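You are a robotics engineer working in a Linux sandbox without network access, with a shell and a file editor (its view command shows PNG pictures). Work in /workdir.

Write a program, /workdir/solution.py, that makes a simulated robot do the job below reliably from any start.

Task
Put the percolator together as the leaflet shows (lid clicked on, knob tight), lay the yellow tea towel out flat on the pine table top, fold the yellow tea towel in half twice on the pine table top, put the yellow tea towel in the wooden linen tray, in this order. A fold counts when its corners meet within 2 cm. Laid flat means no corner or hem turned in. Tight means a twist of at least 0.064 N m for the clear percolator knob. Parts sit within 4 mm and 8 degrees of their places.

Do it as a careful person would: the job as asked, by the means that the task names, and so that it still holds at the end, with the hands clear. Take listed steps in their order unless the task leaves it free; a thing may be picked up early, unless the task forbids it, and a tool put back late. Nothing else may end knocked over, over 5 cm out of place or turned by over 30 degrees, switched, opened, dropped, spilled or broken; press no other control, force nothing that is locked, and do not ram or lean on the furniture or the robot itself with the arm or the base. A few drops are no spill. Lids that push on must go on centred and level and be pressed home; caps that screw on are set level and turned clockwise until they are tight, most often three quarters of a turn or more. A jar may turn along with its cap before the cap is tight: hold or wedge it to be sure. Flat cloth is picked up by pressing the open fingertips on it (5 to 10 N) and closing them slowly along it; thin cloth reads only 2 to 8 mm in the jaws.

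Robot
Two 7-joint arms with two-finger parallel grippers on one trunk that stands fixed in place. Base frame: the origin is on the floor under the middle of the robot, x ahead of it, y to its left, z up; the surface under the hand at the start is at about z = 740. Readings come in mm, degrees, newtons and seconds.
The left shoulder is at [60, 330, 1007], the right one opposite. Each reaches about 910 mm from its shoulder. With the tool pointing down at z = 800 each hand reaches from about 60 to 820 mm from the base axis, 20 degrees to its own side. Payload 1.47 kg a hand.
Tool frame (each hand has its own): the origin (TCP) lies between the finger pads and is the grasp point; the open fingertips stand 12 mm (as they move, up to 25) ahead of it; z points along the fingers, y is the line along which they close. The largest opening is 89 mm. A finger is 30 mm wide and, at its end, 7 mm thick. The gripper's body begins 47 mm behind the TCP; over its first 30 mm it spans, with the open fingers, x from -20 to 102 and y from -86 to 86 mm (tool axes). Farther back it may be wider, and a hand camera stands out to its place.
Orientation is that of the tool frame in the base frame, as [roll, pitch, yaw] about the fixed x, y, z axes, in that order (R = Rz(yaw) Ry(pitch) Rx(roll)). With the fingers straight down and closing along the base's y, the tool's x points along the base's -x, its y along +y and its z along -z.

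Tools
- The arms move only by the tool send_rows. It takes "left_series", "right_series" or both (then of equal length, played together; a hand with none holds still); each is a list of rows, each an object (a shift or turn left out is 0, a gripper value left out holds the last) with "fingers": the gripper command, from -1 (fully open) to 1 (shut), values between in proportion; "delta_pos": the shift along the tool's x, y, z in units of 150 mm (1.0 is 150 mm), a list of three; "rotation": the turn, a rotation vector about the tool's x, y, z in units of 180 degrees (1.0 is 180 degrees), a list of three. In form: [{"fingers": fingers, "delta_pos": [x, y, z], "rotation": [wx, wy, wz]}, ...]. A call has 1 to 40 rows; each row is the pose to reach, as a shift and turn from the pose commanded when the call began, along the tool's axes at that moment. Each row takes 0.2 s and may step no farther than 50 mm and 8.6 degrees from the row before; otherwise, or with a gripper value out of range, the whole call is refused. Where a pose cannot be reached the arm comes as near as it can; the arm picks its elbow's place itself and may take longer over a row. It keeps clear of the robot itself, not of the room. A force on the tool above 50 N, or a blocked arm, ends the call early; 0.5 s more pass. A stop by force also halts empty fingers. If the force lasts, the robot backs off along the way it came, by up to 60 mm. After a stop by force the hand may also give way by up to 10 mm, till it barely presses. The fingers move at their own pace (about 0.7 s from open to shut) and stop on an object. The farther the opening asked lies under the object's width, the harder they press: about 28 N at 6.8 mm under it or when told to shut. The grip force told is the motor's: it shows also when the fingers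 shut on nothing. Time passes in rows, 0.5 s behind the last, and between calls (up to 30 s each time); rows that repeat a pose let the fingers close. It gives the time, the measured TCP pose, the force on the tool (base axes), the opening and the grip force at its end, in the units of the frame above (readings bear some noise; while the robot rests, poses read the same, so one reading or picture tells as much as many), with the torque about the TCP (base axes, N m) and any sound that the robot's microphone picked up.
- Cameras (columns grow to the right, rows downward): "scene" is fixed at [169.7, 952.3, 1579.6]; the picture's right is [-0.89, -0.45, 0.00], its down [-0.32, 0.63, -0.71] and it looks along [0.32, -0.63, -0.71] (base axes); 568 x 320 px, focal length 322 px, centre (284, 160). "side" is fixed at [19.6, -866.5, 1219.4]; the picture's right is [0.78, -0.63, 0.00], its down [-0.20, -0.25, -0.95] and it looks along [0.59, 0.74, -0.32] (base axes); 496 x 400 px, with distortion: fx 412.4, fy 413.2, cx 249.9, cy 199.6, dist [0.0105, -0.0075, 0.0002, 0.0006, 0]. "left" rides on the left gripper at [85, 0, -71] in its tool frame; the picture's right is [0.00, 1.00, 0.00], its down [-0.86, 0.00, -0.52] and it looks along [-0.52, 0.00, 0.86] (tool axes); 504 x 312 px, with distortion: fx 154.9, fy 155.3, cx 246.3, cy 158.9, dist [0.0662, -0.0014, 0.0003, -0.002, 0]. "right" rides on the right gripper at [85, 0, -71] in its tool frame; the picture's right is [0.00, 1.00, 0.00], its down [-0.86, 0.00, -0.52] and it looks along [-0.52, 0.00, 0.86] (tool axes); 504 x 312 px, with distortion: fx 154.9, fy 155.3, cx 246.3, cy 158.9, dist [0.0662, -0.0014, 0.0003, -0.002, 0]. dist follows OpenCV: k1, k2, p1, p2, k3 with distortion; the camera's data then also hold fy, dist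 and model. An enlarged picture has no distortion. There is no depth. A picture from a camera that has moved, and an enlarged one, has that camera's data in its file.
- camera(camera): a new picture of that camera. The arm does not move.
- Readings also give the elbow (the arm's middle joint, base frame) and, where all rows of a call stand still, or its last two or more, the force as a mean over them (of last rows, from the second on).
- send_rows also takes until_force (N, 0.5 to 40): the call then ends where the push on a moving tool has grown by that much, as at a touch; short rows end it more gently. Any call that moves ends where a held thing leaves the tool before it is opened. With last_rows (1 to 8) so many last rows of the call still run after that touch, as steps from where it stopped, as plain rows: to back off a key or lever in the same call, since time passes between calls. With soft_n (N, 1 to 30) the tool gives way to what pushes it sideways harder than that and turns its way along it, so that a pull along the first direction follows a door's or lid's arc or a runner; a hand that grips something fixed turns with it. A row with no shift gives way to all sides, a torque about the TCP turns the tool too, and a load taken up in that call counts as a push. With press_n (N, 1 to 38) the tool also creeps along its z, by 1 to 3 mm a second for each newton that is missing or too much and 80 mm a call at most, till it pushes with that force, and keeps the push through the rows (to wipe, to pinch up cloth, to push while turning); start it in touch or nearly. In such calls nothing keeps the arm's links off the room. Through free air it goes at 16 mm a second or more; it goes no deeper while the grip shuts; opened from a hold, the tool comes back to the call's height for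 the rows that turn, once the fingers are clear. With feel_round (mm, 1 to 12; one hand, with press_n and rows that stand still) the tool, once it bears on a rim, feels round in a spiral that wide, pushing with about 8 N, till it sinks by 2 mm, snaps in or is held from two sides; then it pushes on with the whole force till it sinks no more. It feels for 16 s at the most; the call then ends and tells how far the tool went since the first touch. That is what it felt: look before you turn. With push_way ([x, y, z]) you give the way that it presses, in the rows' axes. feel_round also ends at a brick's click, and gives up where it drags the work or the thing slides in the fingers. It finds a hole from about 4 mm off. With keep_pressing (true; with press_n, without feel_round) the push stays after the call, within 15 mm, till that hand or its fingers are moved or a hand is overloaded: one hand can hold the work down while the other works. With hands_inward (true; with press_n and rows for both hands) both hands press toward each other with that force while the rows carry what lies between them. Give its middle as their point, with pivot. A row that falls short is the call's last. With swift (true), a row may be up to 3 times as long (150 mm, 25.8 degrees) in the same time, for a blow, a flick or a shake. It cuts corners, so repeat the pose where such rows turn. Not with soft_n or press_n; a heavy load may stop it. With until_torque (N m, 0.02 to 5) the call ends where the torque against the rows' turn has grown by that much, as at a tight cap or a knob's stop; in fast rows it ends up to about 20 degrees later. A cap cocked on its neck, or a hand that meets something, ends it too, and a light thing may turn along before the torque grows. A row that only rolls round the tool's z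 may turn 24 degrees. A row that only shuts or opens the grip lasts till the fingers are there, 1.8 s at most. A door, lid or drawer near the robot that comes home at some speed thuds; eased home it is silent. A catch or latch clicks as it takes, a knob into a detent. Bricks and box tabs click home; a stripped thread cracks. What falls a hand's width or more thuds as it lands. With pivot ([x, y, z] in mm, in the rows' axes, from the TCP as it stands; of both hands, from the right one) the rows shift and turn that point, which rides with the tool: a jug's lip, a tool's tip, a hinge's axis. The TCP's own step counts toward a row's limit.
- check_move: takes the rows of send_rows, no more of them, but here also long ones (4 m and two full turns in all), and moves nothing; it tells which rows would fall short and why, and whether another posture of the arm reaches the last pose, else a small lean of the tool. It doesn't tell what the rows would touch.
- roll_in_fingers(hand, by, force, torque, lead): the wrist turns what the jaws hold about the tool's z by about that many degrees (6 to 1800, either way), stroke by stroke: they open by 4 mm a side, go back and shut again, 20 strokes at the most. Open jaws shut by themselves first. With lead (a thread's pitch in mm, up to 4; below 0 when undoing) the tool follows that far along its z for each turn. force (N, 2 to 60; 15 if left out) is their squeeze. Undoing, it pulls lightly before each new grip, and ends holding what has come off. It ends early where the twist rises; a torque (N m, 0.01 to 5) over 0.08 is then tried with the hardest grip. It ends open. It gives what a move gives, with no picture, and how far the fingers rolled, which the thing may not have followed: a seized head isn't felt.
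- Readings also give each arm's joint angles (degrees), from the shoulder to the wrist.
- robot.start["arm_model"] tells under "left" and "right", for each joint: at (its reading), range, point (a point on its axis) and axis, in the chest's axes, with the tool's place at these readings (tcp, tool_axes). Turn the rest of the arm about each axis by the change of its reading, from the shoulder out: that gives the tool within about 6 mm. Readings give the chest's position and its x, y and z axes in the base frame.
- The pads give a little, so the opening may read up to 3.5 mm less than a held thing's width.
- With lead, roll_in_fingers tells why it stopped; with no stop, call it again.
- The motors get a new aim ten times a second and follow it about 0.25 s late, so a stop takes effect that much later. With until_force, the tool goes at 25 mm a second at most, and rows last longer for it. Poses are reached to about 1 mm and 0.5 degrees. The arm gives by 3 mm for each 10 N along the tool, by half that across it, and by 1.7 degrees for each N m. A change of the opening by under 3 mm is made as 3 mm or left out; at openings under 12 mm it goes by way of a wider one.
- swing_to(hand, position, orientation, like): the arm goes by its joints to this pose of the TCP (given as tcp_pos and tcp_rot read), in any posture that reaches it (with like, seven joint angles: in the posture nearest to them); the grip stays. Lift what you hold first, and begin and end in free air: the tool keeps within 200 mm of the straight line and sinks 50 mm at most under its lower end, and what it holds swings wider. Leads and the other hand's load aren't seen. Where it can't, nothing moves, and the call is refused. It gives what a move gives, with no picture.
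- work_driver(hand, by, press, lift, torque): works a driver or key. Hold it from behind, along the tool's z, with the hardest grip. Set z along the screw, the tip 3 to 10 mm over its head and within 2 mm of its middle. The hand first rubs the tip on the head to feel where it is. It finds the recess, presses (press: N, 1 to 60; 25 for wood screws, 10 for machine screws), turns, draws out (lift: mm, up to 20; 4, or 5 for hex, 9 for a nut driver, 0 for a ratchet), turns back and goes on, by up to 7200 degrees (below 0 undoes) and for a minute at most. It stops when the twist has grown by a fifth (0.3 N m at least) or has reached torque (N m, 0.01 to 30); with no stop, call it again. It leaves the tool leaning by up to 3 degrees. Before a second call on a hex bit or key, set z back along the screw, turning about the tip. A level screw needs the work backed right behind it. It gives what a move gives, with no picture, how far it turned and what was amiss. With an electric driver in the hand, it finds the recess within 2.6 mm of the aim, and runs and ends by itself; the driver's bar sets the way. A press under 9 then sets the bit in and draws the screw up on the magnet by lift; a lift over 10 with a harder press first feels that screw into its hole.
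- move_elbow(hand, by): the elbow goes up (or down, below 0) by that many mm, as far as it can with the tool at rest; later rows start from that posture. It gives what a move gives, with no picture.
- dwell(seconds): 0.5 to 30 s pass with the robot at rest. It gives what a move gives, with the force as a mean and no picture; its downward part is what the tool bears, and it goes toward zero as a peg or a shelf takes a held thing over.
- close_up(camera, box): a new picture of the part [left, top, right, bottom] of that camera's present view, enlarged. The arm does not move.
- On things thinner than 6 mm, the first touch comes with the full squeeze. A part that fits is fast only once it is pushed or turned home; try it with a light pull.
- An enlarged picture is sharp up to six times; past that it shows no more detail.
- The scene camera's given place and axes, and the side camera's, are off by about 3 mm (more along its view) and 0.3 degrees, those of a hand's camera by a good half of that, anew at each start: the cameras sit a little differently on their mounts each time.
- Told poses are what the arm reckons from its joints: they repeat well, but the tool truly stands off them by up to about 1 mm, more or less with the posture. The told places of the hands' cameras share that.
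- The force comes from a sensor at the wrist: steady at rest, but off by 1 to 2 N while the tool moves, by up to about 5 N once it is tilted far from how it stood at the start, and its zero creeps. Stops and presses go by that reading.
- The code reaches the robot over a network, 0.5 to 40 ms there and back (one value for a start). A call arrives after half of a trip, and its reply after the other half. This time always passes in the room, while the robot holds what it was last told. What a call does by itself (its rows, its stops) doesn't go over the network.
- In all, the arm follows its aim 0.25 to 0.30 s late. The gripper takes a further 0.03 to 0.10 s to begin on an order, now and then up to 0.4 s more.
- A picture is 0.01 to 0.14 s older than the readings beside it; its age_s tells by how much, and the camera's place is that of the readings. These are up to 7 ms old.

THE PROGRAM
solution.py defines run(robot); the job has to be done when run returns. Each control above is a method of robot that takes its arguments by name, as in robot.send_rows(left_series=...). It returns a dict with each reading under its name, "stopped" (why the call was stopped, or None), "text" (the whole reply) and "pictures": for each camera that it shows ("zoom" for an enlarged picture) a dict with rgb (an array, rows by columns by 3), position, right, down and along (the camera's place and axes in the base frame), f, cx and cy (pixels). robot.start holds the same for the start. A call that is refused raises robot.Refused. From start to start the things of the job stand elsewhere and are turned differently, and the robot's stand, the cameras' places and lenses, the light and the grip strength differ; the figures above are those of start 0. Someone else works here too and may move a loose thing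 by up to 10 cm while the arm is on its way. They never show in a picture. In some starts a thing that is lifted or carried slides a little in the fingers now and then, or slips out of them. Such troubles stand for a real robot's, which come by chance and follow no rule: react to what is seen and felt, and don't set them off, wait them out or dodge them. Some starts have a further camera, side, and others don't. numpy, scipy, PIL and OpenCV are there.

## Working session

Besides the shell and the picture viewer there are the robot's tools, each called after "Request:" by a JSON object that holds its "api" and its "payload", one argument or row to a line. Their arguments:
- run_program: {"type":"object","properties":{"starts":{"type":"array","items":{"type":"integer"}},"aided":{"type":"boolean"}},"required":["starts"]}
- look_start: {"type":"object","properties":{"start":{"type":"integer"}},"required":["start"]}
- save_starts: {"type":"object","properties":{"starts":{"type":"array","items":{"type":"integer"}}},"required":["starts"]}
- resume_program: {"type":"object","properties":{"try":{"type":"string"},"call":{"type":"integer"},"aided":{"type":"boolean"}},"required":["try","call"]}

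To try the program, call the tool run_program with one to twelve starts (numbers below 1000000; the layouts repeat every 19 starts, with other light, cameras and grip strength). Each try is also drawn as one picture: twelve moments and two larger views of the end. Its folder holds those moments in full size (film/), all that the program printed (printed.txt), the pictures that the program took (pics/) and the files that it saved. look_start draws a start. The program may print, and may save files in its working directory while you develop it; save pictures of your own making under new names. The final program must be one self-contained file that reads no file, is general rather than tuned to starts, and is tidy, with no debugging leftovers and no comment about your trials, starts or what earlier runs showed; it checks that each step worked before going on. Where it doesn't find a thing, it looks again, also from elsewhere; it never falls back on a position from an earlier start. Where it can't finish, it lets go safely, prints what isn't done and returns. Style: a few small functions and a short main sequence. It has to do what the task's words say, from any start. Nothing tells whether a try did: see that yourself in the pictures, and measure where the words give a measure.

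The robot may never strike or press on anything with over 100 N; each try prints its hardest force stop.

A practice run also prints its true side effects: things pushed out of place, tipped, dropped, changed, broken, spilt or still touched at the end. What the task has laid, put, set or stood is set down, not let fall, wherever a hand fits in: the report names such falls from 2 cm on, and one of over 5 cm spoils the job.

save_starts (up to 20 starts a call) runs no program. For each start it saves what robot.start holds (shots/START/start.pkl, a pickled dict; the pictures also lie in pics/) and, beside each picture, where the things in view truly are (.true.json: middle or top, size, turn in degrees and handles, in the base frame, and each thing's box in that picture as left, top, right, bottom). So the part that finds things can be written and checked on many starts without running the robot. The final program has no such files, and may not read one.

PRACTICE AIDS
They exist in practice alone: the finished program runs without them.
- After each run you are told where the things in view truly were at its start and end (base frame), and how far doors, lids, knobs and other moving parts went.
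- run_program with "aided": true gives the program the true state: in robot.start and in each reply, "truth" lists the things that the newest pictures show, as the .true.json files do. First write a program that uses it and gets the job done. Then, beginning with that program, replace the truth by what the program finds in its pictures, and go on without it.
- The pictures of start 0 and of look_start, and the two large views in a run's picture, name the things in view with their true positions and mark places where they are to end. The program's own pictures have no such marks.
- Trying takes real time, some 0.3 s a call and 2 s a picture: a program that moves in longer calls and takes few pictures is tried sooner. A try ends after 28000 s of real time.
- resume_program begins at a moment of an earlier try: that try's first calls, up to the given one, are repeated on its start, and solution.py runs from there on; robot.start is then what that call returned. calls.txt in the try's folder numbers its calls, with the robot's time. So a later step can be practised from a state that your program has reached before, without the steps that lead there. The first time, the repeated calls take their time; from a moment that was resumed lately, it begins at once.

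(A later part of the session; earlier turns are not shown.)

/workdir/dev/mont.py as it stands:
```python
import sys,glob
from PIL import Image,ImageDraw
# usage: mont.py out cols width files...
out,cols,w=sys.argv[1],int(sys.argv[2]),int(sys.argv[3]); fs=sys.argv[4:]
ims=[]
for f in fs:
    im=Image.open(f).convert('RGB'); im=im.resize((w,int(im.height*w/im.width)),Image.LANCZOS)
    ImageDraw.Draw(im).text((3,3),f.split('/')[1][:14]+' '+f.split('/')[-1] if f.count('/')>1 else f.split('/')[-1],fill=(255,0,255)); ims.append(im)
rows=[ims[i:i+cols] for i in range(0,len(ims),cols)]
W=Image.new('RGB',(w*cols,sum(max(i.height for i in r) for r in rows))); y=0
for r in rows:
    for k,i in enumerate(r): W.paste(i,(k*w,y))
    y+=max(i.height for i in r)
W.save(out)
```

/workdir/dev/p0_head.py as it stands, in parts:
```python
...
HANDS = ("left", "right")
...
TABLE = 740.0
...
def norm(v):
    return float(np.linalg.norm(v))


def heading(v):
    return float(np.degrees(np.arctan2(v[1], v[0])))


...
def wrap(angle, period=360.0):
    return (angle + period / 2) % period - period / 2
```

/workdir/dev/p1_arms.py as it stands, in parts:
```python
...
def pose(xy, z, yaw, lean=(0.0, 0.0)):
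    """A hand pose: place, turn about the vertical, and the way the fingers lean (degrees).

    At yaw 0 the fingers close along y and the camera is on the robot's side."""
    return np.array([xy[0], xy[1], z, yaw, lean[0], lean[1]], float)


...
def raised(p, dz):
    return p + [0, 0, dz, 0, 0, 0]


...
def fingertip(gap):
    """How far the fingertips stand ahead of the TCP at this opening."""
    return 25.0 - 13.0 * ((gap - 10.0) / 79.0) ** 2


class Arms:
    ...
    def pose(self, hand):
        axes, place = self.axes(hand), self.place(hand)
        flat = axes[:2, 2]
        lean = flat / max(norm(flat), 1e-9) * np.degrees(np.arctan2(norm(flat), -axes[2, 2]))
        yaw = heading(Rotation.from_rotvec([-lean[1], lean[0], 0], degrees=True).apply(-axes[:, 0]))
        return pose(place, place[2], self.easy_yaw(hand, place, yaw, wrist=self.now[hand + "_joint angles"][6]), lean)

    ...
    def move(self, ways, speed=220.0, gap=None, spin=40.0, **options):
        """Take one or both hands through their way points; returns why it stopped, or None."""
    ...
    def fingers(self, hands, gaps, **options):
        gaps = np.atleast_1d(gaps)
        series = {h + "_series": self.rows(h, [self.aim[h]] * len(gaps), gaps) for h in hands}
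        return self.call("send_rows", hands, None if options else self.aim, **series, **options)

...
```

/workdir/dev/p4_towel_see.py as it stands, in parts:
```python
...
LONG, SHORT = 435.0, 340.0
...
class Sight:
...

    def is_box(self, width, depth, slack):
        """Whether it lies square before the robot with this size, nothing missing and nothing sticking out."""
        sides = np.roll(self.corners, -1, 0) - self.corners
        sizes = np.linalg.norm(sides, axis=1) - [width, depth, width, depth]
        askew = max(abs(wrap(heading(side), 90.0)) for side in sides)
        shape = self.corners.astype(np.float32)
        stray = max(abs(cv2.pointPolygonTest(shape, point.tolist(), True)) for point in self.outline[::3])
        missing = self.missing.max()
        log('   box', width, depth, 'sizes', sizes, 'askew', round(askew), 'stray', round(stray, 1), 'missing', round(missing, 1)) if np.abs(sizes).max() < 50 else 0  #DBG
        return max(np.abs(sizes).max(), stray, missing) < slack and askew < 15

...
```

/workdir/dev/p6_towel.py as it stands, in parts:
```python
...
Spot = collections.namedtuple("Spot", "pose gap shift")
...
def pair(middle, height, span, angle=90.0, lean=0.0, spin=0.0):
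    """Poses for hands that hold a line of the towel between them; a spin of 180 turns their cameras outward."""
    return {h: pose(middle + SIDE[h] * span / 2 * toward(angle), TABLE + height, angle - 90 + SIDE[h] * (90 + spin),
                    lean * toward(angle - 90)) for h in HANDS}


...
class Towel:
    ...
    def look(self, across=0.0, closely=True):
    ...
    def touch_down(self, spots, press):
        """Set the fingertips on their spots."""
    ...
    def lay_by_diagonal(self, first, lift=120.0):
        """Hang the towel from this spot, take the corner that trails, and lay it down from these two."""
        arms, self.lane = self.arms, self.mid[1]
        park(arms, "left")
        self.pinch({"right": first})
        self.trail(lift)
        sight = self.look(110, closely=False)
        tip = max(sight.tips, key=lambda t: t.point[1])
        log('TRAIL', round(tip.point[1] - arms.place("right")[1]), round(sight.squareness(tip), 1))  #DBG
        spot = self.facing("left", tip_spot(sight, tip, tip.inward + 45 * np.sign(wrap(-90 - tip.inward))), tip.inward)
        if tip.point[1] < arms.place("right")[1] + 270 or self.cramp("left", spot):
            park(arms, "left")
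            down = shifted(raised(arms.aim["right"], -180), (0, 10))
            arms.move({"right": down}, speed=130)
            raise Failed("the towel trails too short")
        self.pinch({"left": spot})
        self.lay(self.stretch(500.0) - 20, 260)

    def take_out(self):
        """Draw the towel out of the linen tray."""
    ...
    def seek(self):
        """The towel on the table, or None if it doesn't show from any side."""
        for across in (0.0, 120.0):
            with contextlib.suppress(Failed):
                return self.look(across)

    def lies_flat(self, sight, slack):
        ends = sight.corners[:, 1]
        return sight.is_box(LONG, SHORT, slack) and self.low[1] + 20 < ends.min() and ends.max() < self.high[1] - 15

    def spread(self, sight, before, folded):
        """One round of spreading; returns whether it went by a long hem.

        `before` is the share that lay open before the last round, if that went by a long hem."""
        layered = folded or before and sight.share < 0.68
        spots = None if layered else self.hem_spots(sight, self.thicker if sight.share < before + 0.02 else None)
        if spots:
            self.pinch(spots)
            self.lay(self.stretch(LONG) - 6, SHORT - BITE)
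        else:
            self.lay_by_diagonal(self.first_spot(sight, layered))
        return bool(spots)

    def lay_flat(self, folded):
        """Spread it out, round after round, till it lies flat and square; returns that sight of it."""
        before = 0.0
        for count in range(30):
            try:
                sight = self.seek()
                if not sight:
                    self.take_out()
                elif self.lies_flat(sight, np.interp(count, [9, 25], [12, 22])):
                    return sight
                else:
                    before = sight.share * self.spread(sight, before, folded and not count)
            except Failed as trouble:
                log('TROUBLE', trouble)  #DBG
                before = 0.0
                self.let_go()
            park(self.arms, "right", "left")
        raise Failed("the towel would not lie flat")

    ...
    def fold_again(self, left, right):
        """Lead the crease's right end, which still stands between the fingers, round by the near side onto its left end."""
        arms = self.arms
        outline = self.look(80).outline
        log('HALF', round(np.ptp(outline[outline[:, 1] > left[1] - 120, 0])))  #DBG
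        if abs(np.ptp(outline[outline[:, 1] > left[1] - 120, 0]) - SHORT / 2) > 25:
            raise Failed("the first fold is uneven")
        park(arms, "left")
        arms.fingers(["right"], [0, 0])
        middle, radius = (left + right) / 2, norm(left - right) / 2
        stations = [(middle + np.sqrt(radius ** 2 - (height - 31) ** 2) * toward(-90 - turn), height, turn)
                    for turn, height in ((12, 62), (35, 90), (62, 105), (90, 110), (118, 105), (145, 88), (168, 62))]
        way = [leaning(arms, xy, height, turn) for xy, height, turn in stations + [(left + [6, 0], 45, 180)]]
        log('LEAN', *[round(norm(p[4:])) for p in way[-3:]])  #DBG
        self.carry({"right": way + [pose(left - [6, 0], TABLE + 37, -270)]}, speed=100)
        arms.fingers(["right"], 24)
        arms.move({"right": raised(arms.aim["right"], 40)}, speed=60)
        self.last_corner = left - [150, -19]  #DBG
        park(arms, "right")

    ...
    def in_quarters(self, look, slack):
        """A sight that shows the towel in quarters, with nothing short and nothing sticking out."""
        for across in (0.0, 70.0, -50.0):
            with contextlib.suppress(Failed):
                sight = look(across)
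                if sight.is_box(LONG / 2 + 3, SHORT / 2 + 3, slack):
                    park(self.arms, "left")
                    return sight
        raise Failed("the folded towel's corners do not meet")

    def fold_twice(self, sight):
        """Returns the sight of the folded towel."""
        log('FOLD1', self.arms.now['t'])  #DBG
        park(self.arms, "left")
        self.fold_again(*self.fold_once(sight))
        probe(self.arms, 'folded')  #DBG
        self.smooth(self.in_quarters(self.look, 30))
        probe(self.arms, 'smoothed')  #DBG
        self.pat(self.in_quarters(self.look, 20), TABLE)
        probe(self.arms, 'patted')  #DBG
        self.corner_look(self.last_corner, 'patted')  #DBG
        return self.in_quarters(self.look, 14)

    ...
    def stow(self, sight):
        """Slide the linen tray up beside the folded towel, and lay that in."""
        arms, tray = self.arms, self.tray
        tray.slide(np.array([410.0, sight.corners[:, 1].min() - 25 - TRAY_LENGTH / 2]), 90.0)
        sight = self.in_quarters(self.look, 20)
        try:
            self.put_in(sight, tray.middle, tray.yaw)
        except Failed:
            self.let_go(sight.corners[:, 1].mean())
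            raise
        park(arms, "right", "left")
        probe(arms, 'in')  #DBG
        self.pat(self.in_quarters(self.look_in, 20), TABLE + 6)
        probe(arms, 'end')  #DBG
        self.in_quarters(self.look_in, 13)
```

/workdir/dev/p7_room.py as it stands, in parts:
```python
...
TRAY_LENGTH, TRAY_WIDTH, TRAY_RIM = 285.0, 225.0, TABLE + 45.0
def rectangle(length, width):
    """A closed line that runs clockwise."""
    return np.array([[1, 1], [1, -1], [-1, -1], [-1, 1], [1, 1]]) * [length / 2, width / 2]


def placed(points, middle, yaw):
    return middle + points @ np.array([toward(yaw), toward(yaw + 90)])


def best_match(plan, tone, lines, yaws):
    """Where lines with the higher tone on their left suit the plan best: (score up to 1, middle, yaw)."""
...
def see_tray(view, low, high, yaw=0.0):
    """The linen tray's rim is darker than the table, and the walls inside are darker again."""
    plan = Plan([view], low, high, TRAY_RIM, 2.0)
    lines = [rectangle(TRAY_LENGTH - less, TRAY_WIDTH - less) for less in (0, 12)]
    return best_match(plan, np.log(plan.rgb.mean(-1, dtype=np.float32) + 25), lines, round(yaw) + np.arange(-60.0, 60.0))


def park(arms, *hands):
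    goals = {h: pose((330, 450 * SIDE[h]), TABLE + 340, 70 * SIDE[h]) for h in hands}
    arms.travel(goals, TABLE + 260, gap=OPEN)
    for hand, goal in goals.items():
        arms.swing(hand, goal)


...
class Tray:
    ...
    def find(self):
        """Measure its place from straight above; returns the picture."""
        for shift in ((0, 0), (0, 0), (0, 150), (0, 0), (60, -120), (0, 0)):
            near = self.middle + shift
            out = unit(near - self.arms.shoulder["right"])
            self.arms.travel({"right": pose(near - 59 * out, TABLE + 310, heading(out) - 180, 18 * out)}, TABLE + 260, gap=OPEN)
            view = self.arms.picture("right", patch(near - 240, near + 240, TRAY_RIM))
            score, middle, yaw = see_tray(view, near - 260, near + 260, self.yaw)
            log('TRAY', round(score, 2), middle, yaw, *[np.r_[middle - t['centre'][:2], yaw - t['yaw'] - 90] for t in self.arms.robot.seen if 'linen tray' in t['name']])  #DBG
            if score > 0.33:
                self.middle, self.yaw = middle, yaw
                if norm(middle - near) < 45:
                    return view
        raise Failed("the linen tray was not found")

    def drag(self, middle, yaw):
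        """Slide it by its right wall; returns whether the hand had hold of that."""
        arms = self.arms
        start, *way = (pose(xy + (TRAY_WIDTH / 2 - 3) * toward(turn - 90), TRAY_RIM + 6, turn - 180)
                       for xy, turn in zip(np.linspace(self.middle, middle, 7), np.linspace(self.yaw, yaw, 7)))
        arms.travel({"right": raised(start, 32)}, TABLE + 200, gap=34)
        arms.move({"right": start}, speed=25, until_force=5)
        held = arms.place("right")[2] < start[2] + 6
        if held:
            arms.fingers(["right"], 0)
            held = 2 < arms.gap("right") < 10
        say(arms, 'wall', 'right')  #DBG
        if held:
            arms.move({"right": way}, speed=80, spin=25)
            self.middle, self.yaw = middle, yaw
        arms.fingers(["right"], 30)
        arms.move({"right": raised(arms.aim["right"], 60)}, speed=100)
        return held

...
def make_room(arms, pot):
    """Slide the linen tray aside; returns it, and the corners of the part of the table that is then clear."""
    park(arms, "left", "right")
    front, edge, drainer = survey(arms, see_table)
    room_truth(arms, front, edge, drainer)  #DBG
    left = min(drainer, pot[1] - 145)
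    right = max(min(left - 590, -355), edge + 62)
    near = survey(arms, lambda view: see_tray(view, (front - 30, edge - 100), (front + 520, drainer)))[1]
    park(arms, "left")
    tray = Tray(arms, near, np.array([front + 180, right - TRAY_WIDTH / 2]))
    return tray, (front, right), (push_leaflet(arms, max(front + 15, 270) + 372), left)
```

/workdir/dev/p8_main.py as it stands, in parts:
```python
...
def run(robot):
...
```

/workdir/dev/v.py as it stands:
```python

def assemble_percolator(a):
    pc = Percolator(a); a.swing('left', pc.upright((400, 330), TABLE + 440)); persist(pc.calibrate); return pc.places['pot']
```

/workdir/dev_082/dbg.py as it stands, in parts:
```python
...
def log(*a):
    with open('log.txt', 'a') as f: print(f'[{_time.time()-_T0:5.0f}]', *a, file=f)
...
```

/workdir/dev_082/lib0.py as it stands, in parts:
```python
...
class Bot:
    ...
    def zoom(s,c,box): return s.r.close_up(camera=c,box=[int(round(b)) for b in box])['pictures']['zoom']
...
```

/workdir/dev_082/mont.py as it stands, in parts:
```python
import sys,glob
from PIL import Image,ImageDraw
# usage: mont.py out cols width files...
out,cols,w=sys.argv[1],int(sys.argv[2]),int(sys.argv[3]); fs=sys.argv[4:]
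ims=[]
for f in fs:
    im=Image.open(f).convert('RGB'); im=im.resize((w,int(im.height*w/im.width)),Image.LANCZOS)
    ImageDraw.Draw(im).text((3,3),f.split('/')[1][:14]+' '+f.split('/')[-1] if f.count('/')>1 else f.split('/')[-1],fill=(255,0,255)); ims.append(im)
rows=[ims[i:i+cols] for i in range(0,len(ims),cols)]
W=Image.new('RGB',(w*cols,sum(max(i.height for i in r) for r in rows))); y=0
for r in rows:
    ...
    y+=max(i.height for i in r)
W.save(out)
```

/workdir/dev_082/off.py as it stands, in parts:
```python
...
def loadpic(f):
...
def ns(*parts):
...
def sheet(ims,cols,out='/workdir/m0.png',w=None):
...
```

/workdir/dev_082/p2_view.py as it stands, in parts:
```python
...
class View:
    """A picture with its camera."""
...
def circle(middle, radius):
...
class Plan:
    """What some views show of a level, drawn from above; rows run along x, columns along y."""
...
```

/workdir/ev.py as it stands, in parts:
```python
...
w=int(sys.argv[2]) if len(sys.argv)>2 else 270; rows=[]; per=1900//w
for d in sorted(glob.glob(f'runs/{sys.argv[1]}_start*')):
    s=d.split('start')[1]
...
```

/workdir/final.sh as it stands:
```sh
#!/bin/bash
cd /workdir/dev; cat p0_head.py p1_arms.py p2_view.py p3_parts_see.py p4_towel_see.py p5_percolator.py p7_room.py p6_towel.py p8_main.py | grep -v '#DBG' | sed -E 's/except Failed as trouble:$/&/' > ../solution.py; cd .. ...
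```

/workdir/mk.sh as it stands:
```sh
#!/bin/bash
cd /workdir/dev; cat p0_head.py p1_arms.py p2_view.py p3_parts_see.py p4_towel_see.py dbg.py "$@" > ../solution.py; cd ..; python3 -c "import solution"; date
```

```bash
cd /workdir; grep -E "TRAY|wall|ZONE|TROUBLE the linen" runs/084_start30/log.txt | cut -c9-170 | sed -E 's/q \[.*//'; for s in 33 37 32; do grep -E "TRAY" runs/084_start$s/log.txt | cut -c14-170 | head -5; echo; done
```

```text
TRAY 0.55 [ 416. -228.] -1.0 [10. -1. -1.]
wall t 54.7 r [ 413.8 -337.4  791.3 -180.7   -0.2   -0.1] F [-0.4  0.6  0. ] gap 6.0 28.1 
TRAY 0.48 [ 396.  -464.5] -1.0 [ 7.  -7.5 -1. ]
ZONE [ 218. -344.  646.  248.] 100.3
TRAY 0.46 [ 396.  -464.5] -1.0 [ 7.  -7.5 -1. ]
wall t 473.1 r [ 394.  -574.8  799.1 -181.     0.1   -0.1] F [-0.3  0.2  0.2] gap 33.6 0.1 
TRAY 0.45 [ 396.  -464.5] -1.0 [ 7.  -7.5 -1. ]
wall t 484.6 r [ 394.3 -574.1  798.8 -180.8   -0.1   -0.1] F [0.  0.2 0.1] gap 34.4 0.1 
TRAY 0.46 [ 396.  -464.5] -1.0 [ 7.  -7.5 -1. ]
wall t 495.6 r [ 394.9 -573.9  797.2 -181.3   -0.    -0. ] F [-0.4  0.1  0.3] gap 33.6 0.2 
TRAY 0.46 [ 396.  -464.5] -1.0 [ 7.  -7.5 -1. ]
wall t 508.1 r [ 395.5 -574.3  796.  -181.     0.1   -0. ] F [-0.6  1.   0.1] gap 6.0 27.8 
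TRAY 0.49 [ 410.  -296.4] 89.0 [-2.  -8.4  0. ]
wall t 529.6 r [ 519.3 -298.8  790.7  -90.8    0.1    0.1] F [-0.2 -0.5 -0.1] gap 6.0 27.7 
TRAY 0.53 [ 416.  -264.4] 89.0 [ 6.   6.6 -1. ]
wall t 547.0 r [ 524.5 -266.9  790.5  -91.    -0.     0. ] F [-1.6  0.2 -0.1] gap 6.0 27.5 
TROUBLE the linen tray could not be slid to its place
TRAY 0.49 [ 410.  -292.4] 89.0 [ 0.  -8.4 -1. ]
wall t 574.4 r [ 519.7 -294.6  790.7  -90.6    0.     0.2] F [-0.3 -0.6  0. ] gap 6.0 27.5 
TRAY 0.44 [ 398.  -450.5] 0.0 [-9.   5.5  0. ]
TRAY 0.44 [ 398.  -450.5] 0.0 [-9.   5.5  0. ]
wall t 1133.4 r [ 398.2 -560.3  790.9 -179.9    0.3    0.1] F [ 0.  -1.1 -0.3] gap 6.0 27.8 
TRAY 0.52 [ 416.  -264.5] 89.0 [ 6.   7.5 -1. ]
wall t 1154.3 r [ 525.2 -266.8  790.5  -90.8   -0.1   -0.1] F [-0.8  0.   0. ] gap 6.0 28.0 
TRAY 0.51 [ 414.  -292.5] 88.0 [ 4.  -7.5 -2. ]
TRAY 0.49 [ 416.  -292.5] 89.0 [ 6.  -7.5 -1. ]
wall t 1285.5 r [ 525.3 -294.6  790.2  -91.    -0.    -0.1] F [-0.9 -0.1  0.1] gap 6.0 28.0 
TRAY 0.56 [ 432. -230.] -1.0 [ 8. -2.  0.]
wall t 1302.5 r [ 430.  -339.6  791.  -180.8   -0.1    0.2] F [-1.2  0.7  2.4] gap 6.0 27.3 
TRAY 0.58 [ 418. -230.] -2.0 [ 8. -2. -1.]
0.62 [ 432. -254.] -7.0 [2. 1. 0.]
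0.49 [ 390.  -460.5] 0.0 [-3.   1.5  0. ]
0.51 [ 390.  -460.5] 0.0 [-3.   1.5  0. ]
0.56 [ 408.  -288.7] 90.0 [-2.  -3.7  0. ]
0.58 [ 408.  -286.7] 90.0 [-2.  -1.7  0. ]

0.56 [ 380. -230.] -2.0 [3. 0. 0.]
0.49 [ 402.  -464.5] -1.0 [ 9.  -7.5 -1. ]
0.46 [ 402.  -466.5] -1.0 [ 9.  -9.5 -1. ]
0.46 [ 402.  -466.5] -1.0 [ 9.  -9.5 -1. ]
0.51 [ 412.  -294.2] 89.0 [ 0.  -7.2  0. ]

0.58 [ 422. -294.] -6.0 [ 1. -3.  1.]
0.45 [ 390.  -516.5] -1.0 [-1.  -9.5 -1. ]
0.45 [ 390.  -516.5] -1.0 [-1.  -9.5 -1. ]
0.45 [ 390.  -508.5] 0.0 [-1.  -1.5  0. ]
0.51 [ 410.  -291.9] 90.0 [ 1.  -2.9  0. ]
```

```bash
cd /workdir; cat dev/off.py | head -40; ls runs/084_start30/pics | grep zoom | head -3; python3 - <<'E'
import glob,json
for f in sorted(glob.glob('runs/084_start30/pics/*zoom.json'))[:14]:
    j=json.load(open(f)); print(f[-16:], {k:j[k] for k in j if k in('camera','of','position')})
E
ls runs/084_start30/pics | wc -l; ls runs/084_start30/pics | grep -c true
```

```text
import sys,json,glob,pickle,numpy as np,cv2
from PIL import Image
sys.path.insert(0,'/workdir')
def loadpic(f):
    d=json.load(open(f[:-4]+'.json')); d['rgb']=np.array(Image.open(f).convert('RGB')); return d
def ns(*parts):
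    g={}
    for p in parts: exec(compile(open(f'/workdir/dev/{p}.py').read(),p,'exec'),g)
    return g
def sheet(ims,cols,out='/workdir/m0.png',w=None):
    ims=[cv2.cvtColor(i,cv2.COLOR_GRAY2RGB) if i.ndim==2 else i for i in ims]
    if w: ims=[cv2.resize(i,(w,int(i.shape[0]*w/i.shape[1])),interpolation=cv2.INTER_AREA) for i in ims]
    H=max(i.shape[0] for i in ims);W=max(i.shape[1] for i in ims); R=(len(ims)+cols-1)//cols
    o=np.zeros((H*R,W*cols,3),np.uint8)
    for k,i in enumerate(ims): o[k//cols*H:k//cols*H+i.shape[0],k%cols*W:k%cols*W+i.shape[1]]=i
    Image.fromarray(o).save(out)
def things(s):
    T={}
    for f in glob.glob(f'/workdir/shots/{s}/pics/*.true.json'):
        for t in json.load(open(f))['things']: T[t['name']]=t
    return T

def loadq(f,g):
    d=np.load(f); P=g['Plan'].__new__(g['Plan']); P.rgb=d['rgb']; P.seen=d['seen']; P.low=d['low']; P.cell=1.0
    P.xy=np.stack(np.meshgrid(P.low[0]+np.arange(P.rgb.shape[0]),P.low[1]+np.arange(P.rgb.shape[1]),indexing='ij'),-1)
    z=d['zone']; return P,(P.xy[...,0]>z[0]+2)&(P.xy[...,0]<z[2]-2),d['true']
006_zoom.json
006_zoom.png
008_zoom.json
cs/006_zoom.json {'position': [327.7, 373.3, 1250.7]}
cs/008_zoom.json {'position': [327.7, 373.3, 1250.7]}
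cs/011_zoom.json {'position': [581.2, 478.7, 1069.7]}
cs/015_zoom.json {'position': [673.1, 452.4, 1069.7]}
cs/019_zoom.json {'position': [508.7, 496.2, 1070.4]}
cs/027_zoom.json {'position': [329.6, 0.3, 1224.0]}
cs/031_zoom.json {'position': [329.4, 0.5, 1224.1]}
cs/037_zoom.json {'position': [412.0, -212.4, 1143.0]}
cs/049_zoom.json {'position': [397.4, -456.2, 1143.6]}
cs/055_zoom.json {'position': [329.9, 0.7, 1223.8]}
cs/072_zoom.json {'position': [328.8, 0.4, 1224.0]}
cs/076_zoom.json {'position': [354.0, -21.0, 1201.8]}
cs/078_zoom.json {'position': [354.0, -21.0, 1201.7]}
cs/097_zoom.json {'position': [354.9, 88.4, 1201.2]}
394
0
```

```bash
cd /workdir; cat > dev/t23.py <<'E'
import sys; sys.path.insert(0,'/workdir/dev')
from off import *
import re
g=ns('p0_head','p1_arms','p2_view','p3_parts_see','p4_towel_see','p7_room'); globals().update(g)
def cases(runs):
    for d in sorted(sum([glob.glob(f'/workdir/runs/{r}_start*') for r in runs],[])):
        fs=[f for f in sorted(glob.glob(d+'/pics/*zoom.json'),key=lambda f:int(f.split('/')[-1].split('_')[0])) if abs(json.load(open(f))['position'][2]-1143.5)<2.5 and json.load(open(f))['along'][2]<-0.95]
        L=[l for l in open(d+'/log.txt') if ' TRAY ' in l]
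        if len(fs)!=len(L): print('skip',d,len(fs),len(L)); continue
        for f,l in zip(fs,L):
            n=[float(k) for k in re.findall(r'-?\d+\.?\d*',l[13:])]
            if len(n)==7: yield d.split('/')[-1],View(loadpic(f[:-5]+'.png'),0),np.array(n[1:3])-n[4:6],n[3]-wrap(n[6],180),np.array(n[4:6])
if __name__=='__main__':
    ims=[]
    for k,(d,v,c,yaw,err) in enumerate(cases(['083','084'])):
        if d[-2:] in('30','37') and len(ims)<8 and k%2==0:
            P=Plan([v],c-180,c+180,TRAY_RIM,1.0); im=P.rgb.copy()
            for p in placed(rectangle(285,225),c,yaw): cv2.circle(im,tuple(int(k) for k in (p-P.low)[::-1]),2,(255,0,0),-1)
            cv2.putText(im:=im[::-1,::-1].copy(),str(err),(5,15),0,.5,(255,255,255),1); ims.append(im)
    sheet(ims,4)
E
python3 dev/t23.py
```

```text
skip /workdir/runs/084_start34 10 9
```

View /workdir/m0.png

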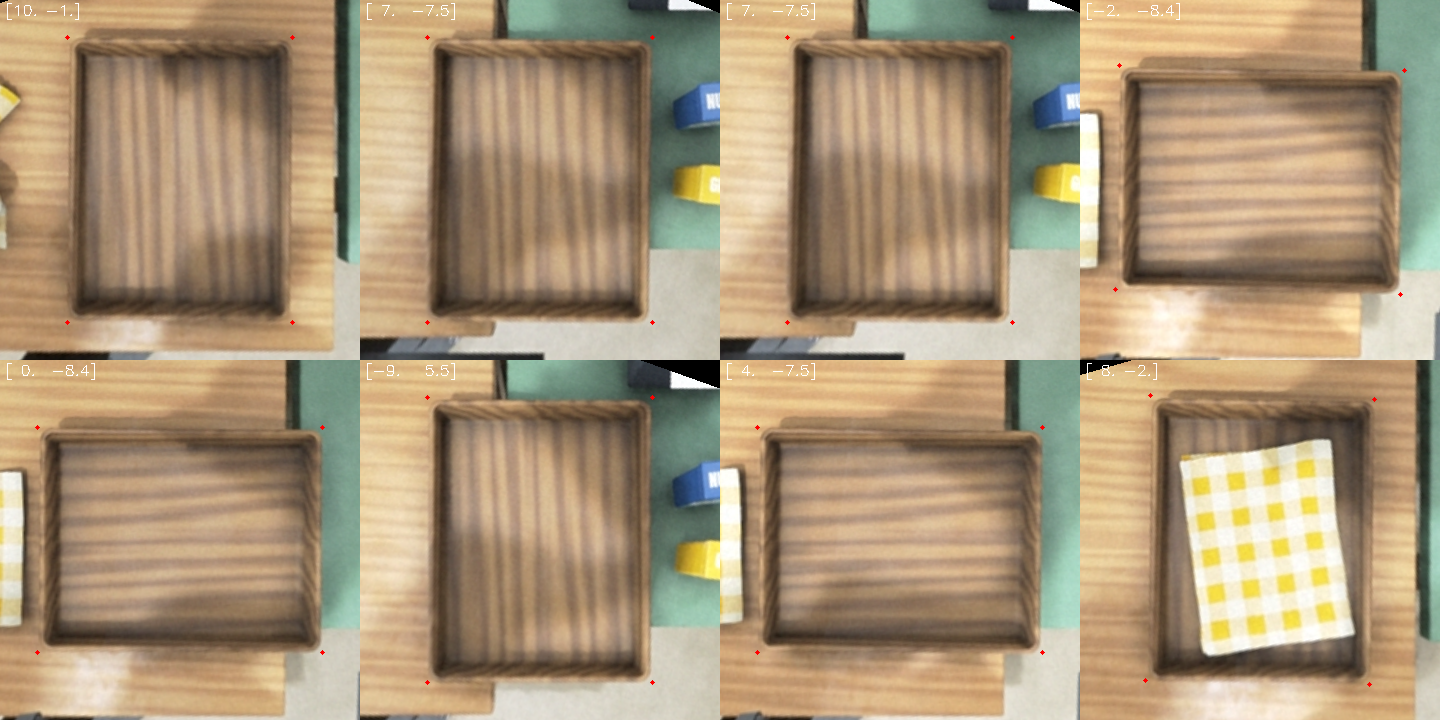

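```bash
cd /workdir; cat > dev/t24.py <<'E'
from t23 import *
import time
rows=[]; t0=time.time()
for d,v,c,yaw,err in cases(['081','082','083','084']):
    plan=Plan([v],c-190,c+190,TRAY_RIM,2.0); tone=np.log(plan.rgb.mean(-1,dtype=np.float32)+25); r=[]
    for sc in (0.96,0.97,0.98,0.99,1.0,1.01,1.02):
        lines=[sc*rectangle(285-l,225-l) for l in (0,12)]
        s,m,y=best_match(plan,tone,lines,round(yaw)+np.arange(-2.,3)); r.append((s,sc,*(m-c),y-yaw))
    rows.append((d,err,np.array(r)))
old=np.array([r[1] for r in rows]); print(len(rows),time.time()-t0,'old rms',np.sqrt((old**2).mean(0)),'max',abs(old).max(0))
for idx in ([0,1,2,3,4,5,6],[0,2,4,6],[1,3,5],[2],[3]):
    b=np.array([r[2][idx][r[2][idx,0].argmax()] for r in rows]); print(idx,'rms',np.sqrt((b[:,2:]**2).mean(0)).round(1),'max',abs(b[:,2:]).max(0).round(1),'>6:',(abs(b[:,2:4]).max(1)>6).sum(),'score',np.percentile(b[:,0],[0,5,50]).round(2),np.unique(b[:,1],return_counts=True)[1])
E
cd dev; python3 t24.py
```

```text
skip /workdir/runs/081_start1 7 6
skip /workdir/runs/081_start10 5 4
skip /workdir/runs/081_start11 5 4
skip /workdir/runs/081_start15 7 6
skip /workdir/runs/081_start16 5 4
skip /workdir/runs/081_start2 7 6
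skip /workdir/runs/081_start3 7 6
skip /workdir/runs/081_start5 7 6
skip /workdir/runs/081_start6 7 6
skip /workdir/runs/081_start7 7 6
skip /workdir/runs/081_start8 7 6
skip /workdir/runs/081_start9 7 6
skip /workdir/runs/084_start34 10 9
189 58.131083965301514 old rms [4.84958952 4.4922096 ] max [11.   9.5]
[0, 1, 2, 3, 4, 5, 6] rms [2.4 1.9 0.4] max [6. 4. 1.] >6: 0 score [0.58 0.61 0.68] [177  11   1]
[0, 2, 4, 6] rms [2.4 1.8 0.4] max [6. 4. 1.] >6: 0 score [0.58 0.61 0.68] [186   3]
[1, 3, 5] rms [3.2 2.6 0.7] max [6. 6. 1.] >6: 0 score [0.54 0.57 0.65] [189]
[2] rms [3.7 2.9 0.6] max [6. 6. 2.] >6: 0 score [0.49 0.54 0.63] [189]
[3] rms [4.  3.1 1.1] max [10.  8.  2.] >6: 13 score [0.43 0.47 0.57] [189]
```

```bash
cd /workdir/dev; cat > t24.py <<'E'
from t23 import *
C=list(cases(['083','084']))[::2]; P=[(Plan([v],c-190,c+190,TRAY_RIM,2.0),c,yaw) for d,v,c,yaw,err in C]
for ls in ((6,18),(8,20),(10,22),(8,18),(8,22),(10,20),(12,24),(8,),(10,)):
    b=[]
    for plan,c,yaw in P:
        s,m,y=best_match(plan,np.log(plan.rgb.mean(-1,dtype=np.float32)+25),[rectangle(285-l,225-l) for l in ls],round(yaw)+np.arange(-2.,3)); b.append((s,*(m-c),y-yaw))
    b=np.array(b); print(ls,'score',np.percentile(b[:,0],[0,5,50]).round(2),'mean',b[:,1:].mean(0).round(1),'sd',b[:,1:].std(0).round(1),'max',abs(b[:,1:]).max(0).round(1))
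E
python3 t24.py
```

```text
skip /workdir/runs/084_start34 10 9
(6, 18) score [0.53 0.55 0.63] mean [-3.  -1.   0.1] sd [2.4 2.9 0.6] max [6. 6. 1.]
(8, 20) score [0.59 0.6  0.67] mean [-2.  -0.6 -0. ] sd [1.9 2.1 0.3] max [6. 4. 1.]
(10, 22) score [0.59 0.61 0.67] mean [-1.9 -0.3 -0.2] sd [1.7 2.  0.5] max [4. 4. 1.]
(8, 18) score [0.6  0.63 0.69] mean [-2.1  0.4  0. ] sd [1.9 2.3 0.3] max [6. 4. 1.]
(8, 22) score [0.59 0.6  0.66] mean [-2.  -0.5  0. ] sd [1.8 2.1 0.2] max [6. 4. 1.]
(10, 20) score [0.61 0.62 0.68] mean [-2.  -0.2 -0.3] sd [1.7 2.  0.8] max [6. 4. 1.]
(12, 24) score [0.56 0.61 0.66] mean [-1.3 -0.3 -0.4] sd [1.7 1.7 0.5] max [4. 4. 1.]
(8,) score [0.55 0.58 0.67] mean [-2.  -0.7  0.1] sd [2.4 3.5 0.6] max [8. 8. 2.]
(10,) score [0.57 0.6  0.69] mean [-1.5  0.1 -0.2] sd [2.6 2.8 0.9] max [8. 6. 2.]
```

```bash
cd /workdir; python3 - <<'E'
import glob,re,subprocess
fs=[]
for s,which in (('27',[0]),('37',[0,1]),('43',[0])):
    L=[l[8:].strip() for l in open(f'runs/084_start{s}/log.txt')]; k=[i for i,l in enumerate(L) if l.startswith('FOLD1')]
    for w in which:
        i=k[w]; b=[l for l in L[:i] if l.startswith('LOOK')][-1]; a=[l for l in L[i:] if l.startswith('LOOK')][0]
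        print(s,[l for l in L[:i] if l.startswith('true')][-1]); [print('   ',l[:110]) for l in L[i:i+4] if l.startswith(('shut','P half'))]
        for l in (b,a): fs+=glob.glob(f"runs/084_start{s}/p{int(l.split()[0][4:]):02d}_*.png")
subprocess.run(['python3','dev/mont.py','m0.png','4','400']+fs)
E
```

```text
27 true [[263, 131, 741], [276, -305, 741], [603, -294, 753], [589, 119, 757]] open 0.99 top 757.0
    shut t 554.5 l [424.9 114.1 766.6  91.6   0.3   0.1] F [ 0.3 -1.   5.3] gap 2.4 28.7 q [-11  18  40 138 -24  3
    shut t 554.5 r [ 437.9 -283.3  766.   -88.1    0.    -0.1] F [0.3 0.9 7. ] gap 2.4 27.7 q [-15   8  21 148  -7
    P half     <449> 348,106,741   323,-329,748  329,-343,741  326,88,741    |
37 true [[568, -222, 752], [563, 199, 749], [243, 214, 741], [245, -213, 754]] open 0.99 top 754.0
    shut t 800.2 l [404.5 193.3 766.6  90.4   0.2   0.1] F [0.4 0.6 7.5] gap 6.0 3.3 q [-16   7  36 150 -11  25 -6
    shut t 800.2 r [ 406.3 -207.8  766.5  -89.5    0.1   -0.2] F [-0.1 -1.5  5.6] gap 2.4 28.1 q [-17   7  35 150 
    P half     <443> 325,-331,741  331,98,741    342,112,741   331,-315,756  |
37 true [[253, -231, 741], [248, 197, 756], [573, 213, 749], [579, -199, 741]] open 0.99 top 756.0
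    shut t 1517.5 l [406.9 192.  766.7  91.7   0.   -0.1] F [1.  0.3 5.1] gap 2.4 27.5 q [-16   8  36 149 -11  25 
    shut t 1517.5 r [ 418.4 -207.9  766.8  -88.2    0.3   -0.1] F [-0.4  1.5  7. ] gap 6.0 5.8 q [-15   8  32 148 
    P half     <441> 337,-340,757  332,87,759    324,101,741   341,-327,751  |
43 true [[275, -197, 742], [289, 230, 743], [623, 223, 741], [602, -201, 755]] open 0.97 top 755.0
    shut t 738.2 l [455.8 210.9 767.6  87.7   0.2  -0.4] F [-0.1  0.   6.6] gap 2.4 27.8 q [-15  14  30 141 -14  2
    shut t 738.2 r [ 439.4 -185.4  766.1  -92.1    0.2   -0.1] F [-0.9 -1.5  7.2] gap 5.6 3.2 q [-15  14  34 142 -
    P half     <438> 327,-335,743  325,92,749    324,103,744   325,-334,741  |
```

View /workdir/m0.png

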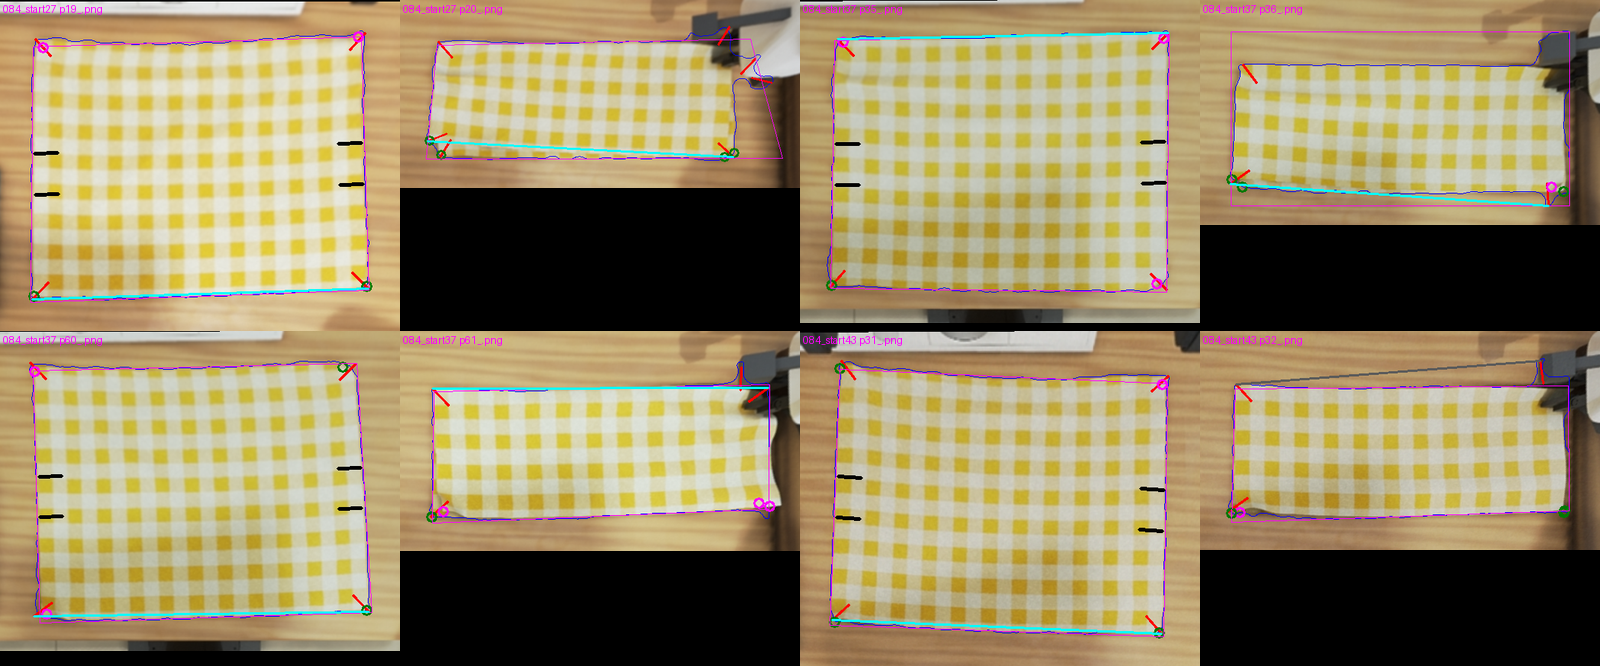

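```bash
cd /workdir; cat runs/08[34]_start*/log.txt | grep -E "^\[ *[0-9]+\] shut" | sed -E 's/.*gap ([0-9.]+) ([0-9.]+).*/\1 \2/' | awk '{g=int($1+0.5); k=($2<15)?"low":"full"; c[k" "g]++} END{for(i in c) print i, c[i]}' | sort -k1,1 -k2,2n | tr '\n' ';'; echo; grep -n "" runs/084_start37/calls.txt | grep -E " (79[5-9]|80[0-3])\.[0-9]" | cut -c1-200 | head
```

```text
full 0 3;full 1 2;full 2 134;full 3 29;full 4 14;full 5 2;full 6 3;full 8 5;full 9 2;full 10 6;full 11 6;full 12 5;full 13 4;low 2 6;low 3 12;low 4 21;low 5 23;low 6 22;low 7 11;low 8 5;low 9 1;
448:448 800.2 s send_rows
449:449 801.3 s send_rows
```

```bash
cd /workdir/dev; python3 - <<'E'
def sub(f, a, b):
    s = open(f).read(); assert s.count(a) == 1, (f, s.count(a), a); open(f, 'w').write(s.replace(a, b))
f = 'p7_room.py'
sub(f, 'for less in (0, 12)]', 'for less in (9, 21)]')
sub(f, 'TABLE + 200, gap=34)', 'TABLE + 200, gap=28)')
sub(f, 'arms.fingers(["right"], 30)', 'arms.fingers(["right"], 22)')
sub(f, 'edge + 62', 'edge + 66')
sub(f, 'if score > 0.33:', 'if score > 0.4:')
f = 'p4_towel_see.py'
sub(f, 'def is_box(self, width, depth, slack):', 'def is_box(self, width, depth, slack, spare=0.0):')
sub(f, 'max(np.abs(sizes).max(), stray, missing)', 'max(np.abs(sizes).max() - spare, stray, missing)')
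f = 'p6_towel.py'
sub(f, 'sight.is_box(LONG / 2 + 3, SHORT / 2 + 3, slack)', 'sight.is_box(LONG / 2 + 3, SHORT / 2 + 1, slack, spare=3.0)')
sub(f, 'self.in_quarters(self.look, 14)', 'self.in_quarters(self.look, 11.5)')
sub(f, 'self.in_quarters(self.look_in, 13)', 'self.in_quarters(self.look_in, 11.5)')
sub(f, '[(left + [6, 0], 45, 180)]', '[(left + [8, 0], 45, 180)]')
sub(f, 'pose(left - [6, 0], TABLE + 37', 'pose(left - [4, 0], TABLE + 37')
sub(f, '''    def spread(self, sight, before, folded):''', '''    def press_corners(self, sight):
        """Press down the corners, which the grips leave curled up."""
        near_left, near_right, far_right, far_left = sight.corners
        park(self.arms, "left")
        for left, right, inset in ((far_left, far_right, -8), (near_left, near_right, 8)):
            tips = pair((left + right) / 2 + [inset, 0], fingertip(0) + 1, norm(left - right) - 26, heading(left - right))
            self.touch_down({h: Spot(p, 0.0, np.zeros(2)) for h, p in tips.items()}, 15)
            self.arms.move({h: raised(p, 60) for h, p in tips.items()}, speed=60)
        park(self.arms, *HANDS)

    def spread(self, sight, before, folded):''')
sub(f, '''                sight = self.seek()
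                if not sight:
                    self.take_out()
                elif self.lies_flat(sight, np.interp(count, [9, 25], [12, 22])):
                    return sight
                else:
''', '''                sight, slack = self.seek(), np.interp(count, [10, 26], [12, 22])
                if not sight:
                    self.take_out()
                elif self.lies_flat(sight, slack):
                    log('PRESS')  #DBG
                    self.press_corners(sight)
                    sight = self.look()
                    if self.lies_flat(sight, slack + 2):
                        return sight
                else:
''')
E
cd ..; ./mk.sh p5_percolator.py p7_room.py p6_towel.py tw.py p8_main.py v.py
cat > ev3.py <<'E'
#!/usr/bin/env python3
# ev3.py RUN : very compact summary
import sys,glob,re,numpy as np
for d in sorted(glob.glob(f'runs/{sys.argv[1]}_start*')):
    L=[l[8:].strip() for l in open(d+'/log.txt')]; o=[]; tr=None; want=False; box=''
    def sides(c): return '/'.join('%d'%k for k in np.linalg.norm((c-np.roll(c,1,0))[:,:2],axis=1))+' z'+','.join('%d'%k for k in sorted(c[:,2]-741)[::-1][:3])
    for l in L:
        w=l.split()
        if l.startswith('true'):
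            tr=np.array(eval(l[5:l.index('open')])); op=w[-3]
            if want: o.append('-> '+sides(tr)+' '+op+']'); want=False
        elif l.startswith('PRESS'):
            if tr is not None: o.append('['+sides(tr)); want=True
        elif l.startswith('LOOK'):
            a=float(w[w.index('area')+1])
            if len(w)>1 and w[1]=='area' and not 0.235<a<0.28: o.append('%d'%(a*100))
        elif l.startswith('box 220'): n=[abs(float(k)) for k in re.findall(r'-?\d+\.?\d*',l)[2:]]; box='(%d,%d,%d)'%(max(n[:4]),n[5],n[6]); o.append(box) if max(n[:4])>13 or max(n[5:])>10 else 0
        elif l.startswith('TRAIL'): o.append('T')
        elif l.startswith('TROUBLE'): o.append('!'+' '.join(w[-3:]).replace('trails too short','s'))
        elif l.startswith('DONE'): o.append('DONE %d'%float(w[1]))
        elif l.startswith('SWING'): o.append(l[:20])
        elif l.startswith('STOP') and 'held thing' not in l: o.append(re.sub(r'\[.*\]','',l)[:90])
        elif l.startswith('P ') and len(w)>6 and w[1] in('half','patted','home','end'):
            c=np.array([[int(k) for k in p.split(',')] for p in w[3:7]]); D=c[:,None]-c[None]
            if w[1]=='half': o.append('half%d'%np.sort(np.linalg.norm(D[...,:2],axis=2),axis=1)[:,1].max())
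            elif w[1]!='end': o.append('%s<%d xy%d z%d>'%(w[1],np.linalg.norm(D,axis=2).max(),np.linalg.norm(D[...,:2],axis=2).max(),D[...,2].max()))
    print(d.split('start')[1]+':',' '.join(o))
E
chmod +x ev3.py
```

```text
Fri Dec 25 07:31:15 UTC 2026
```

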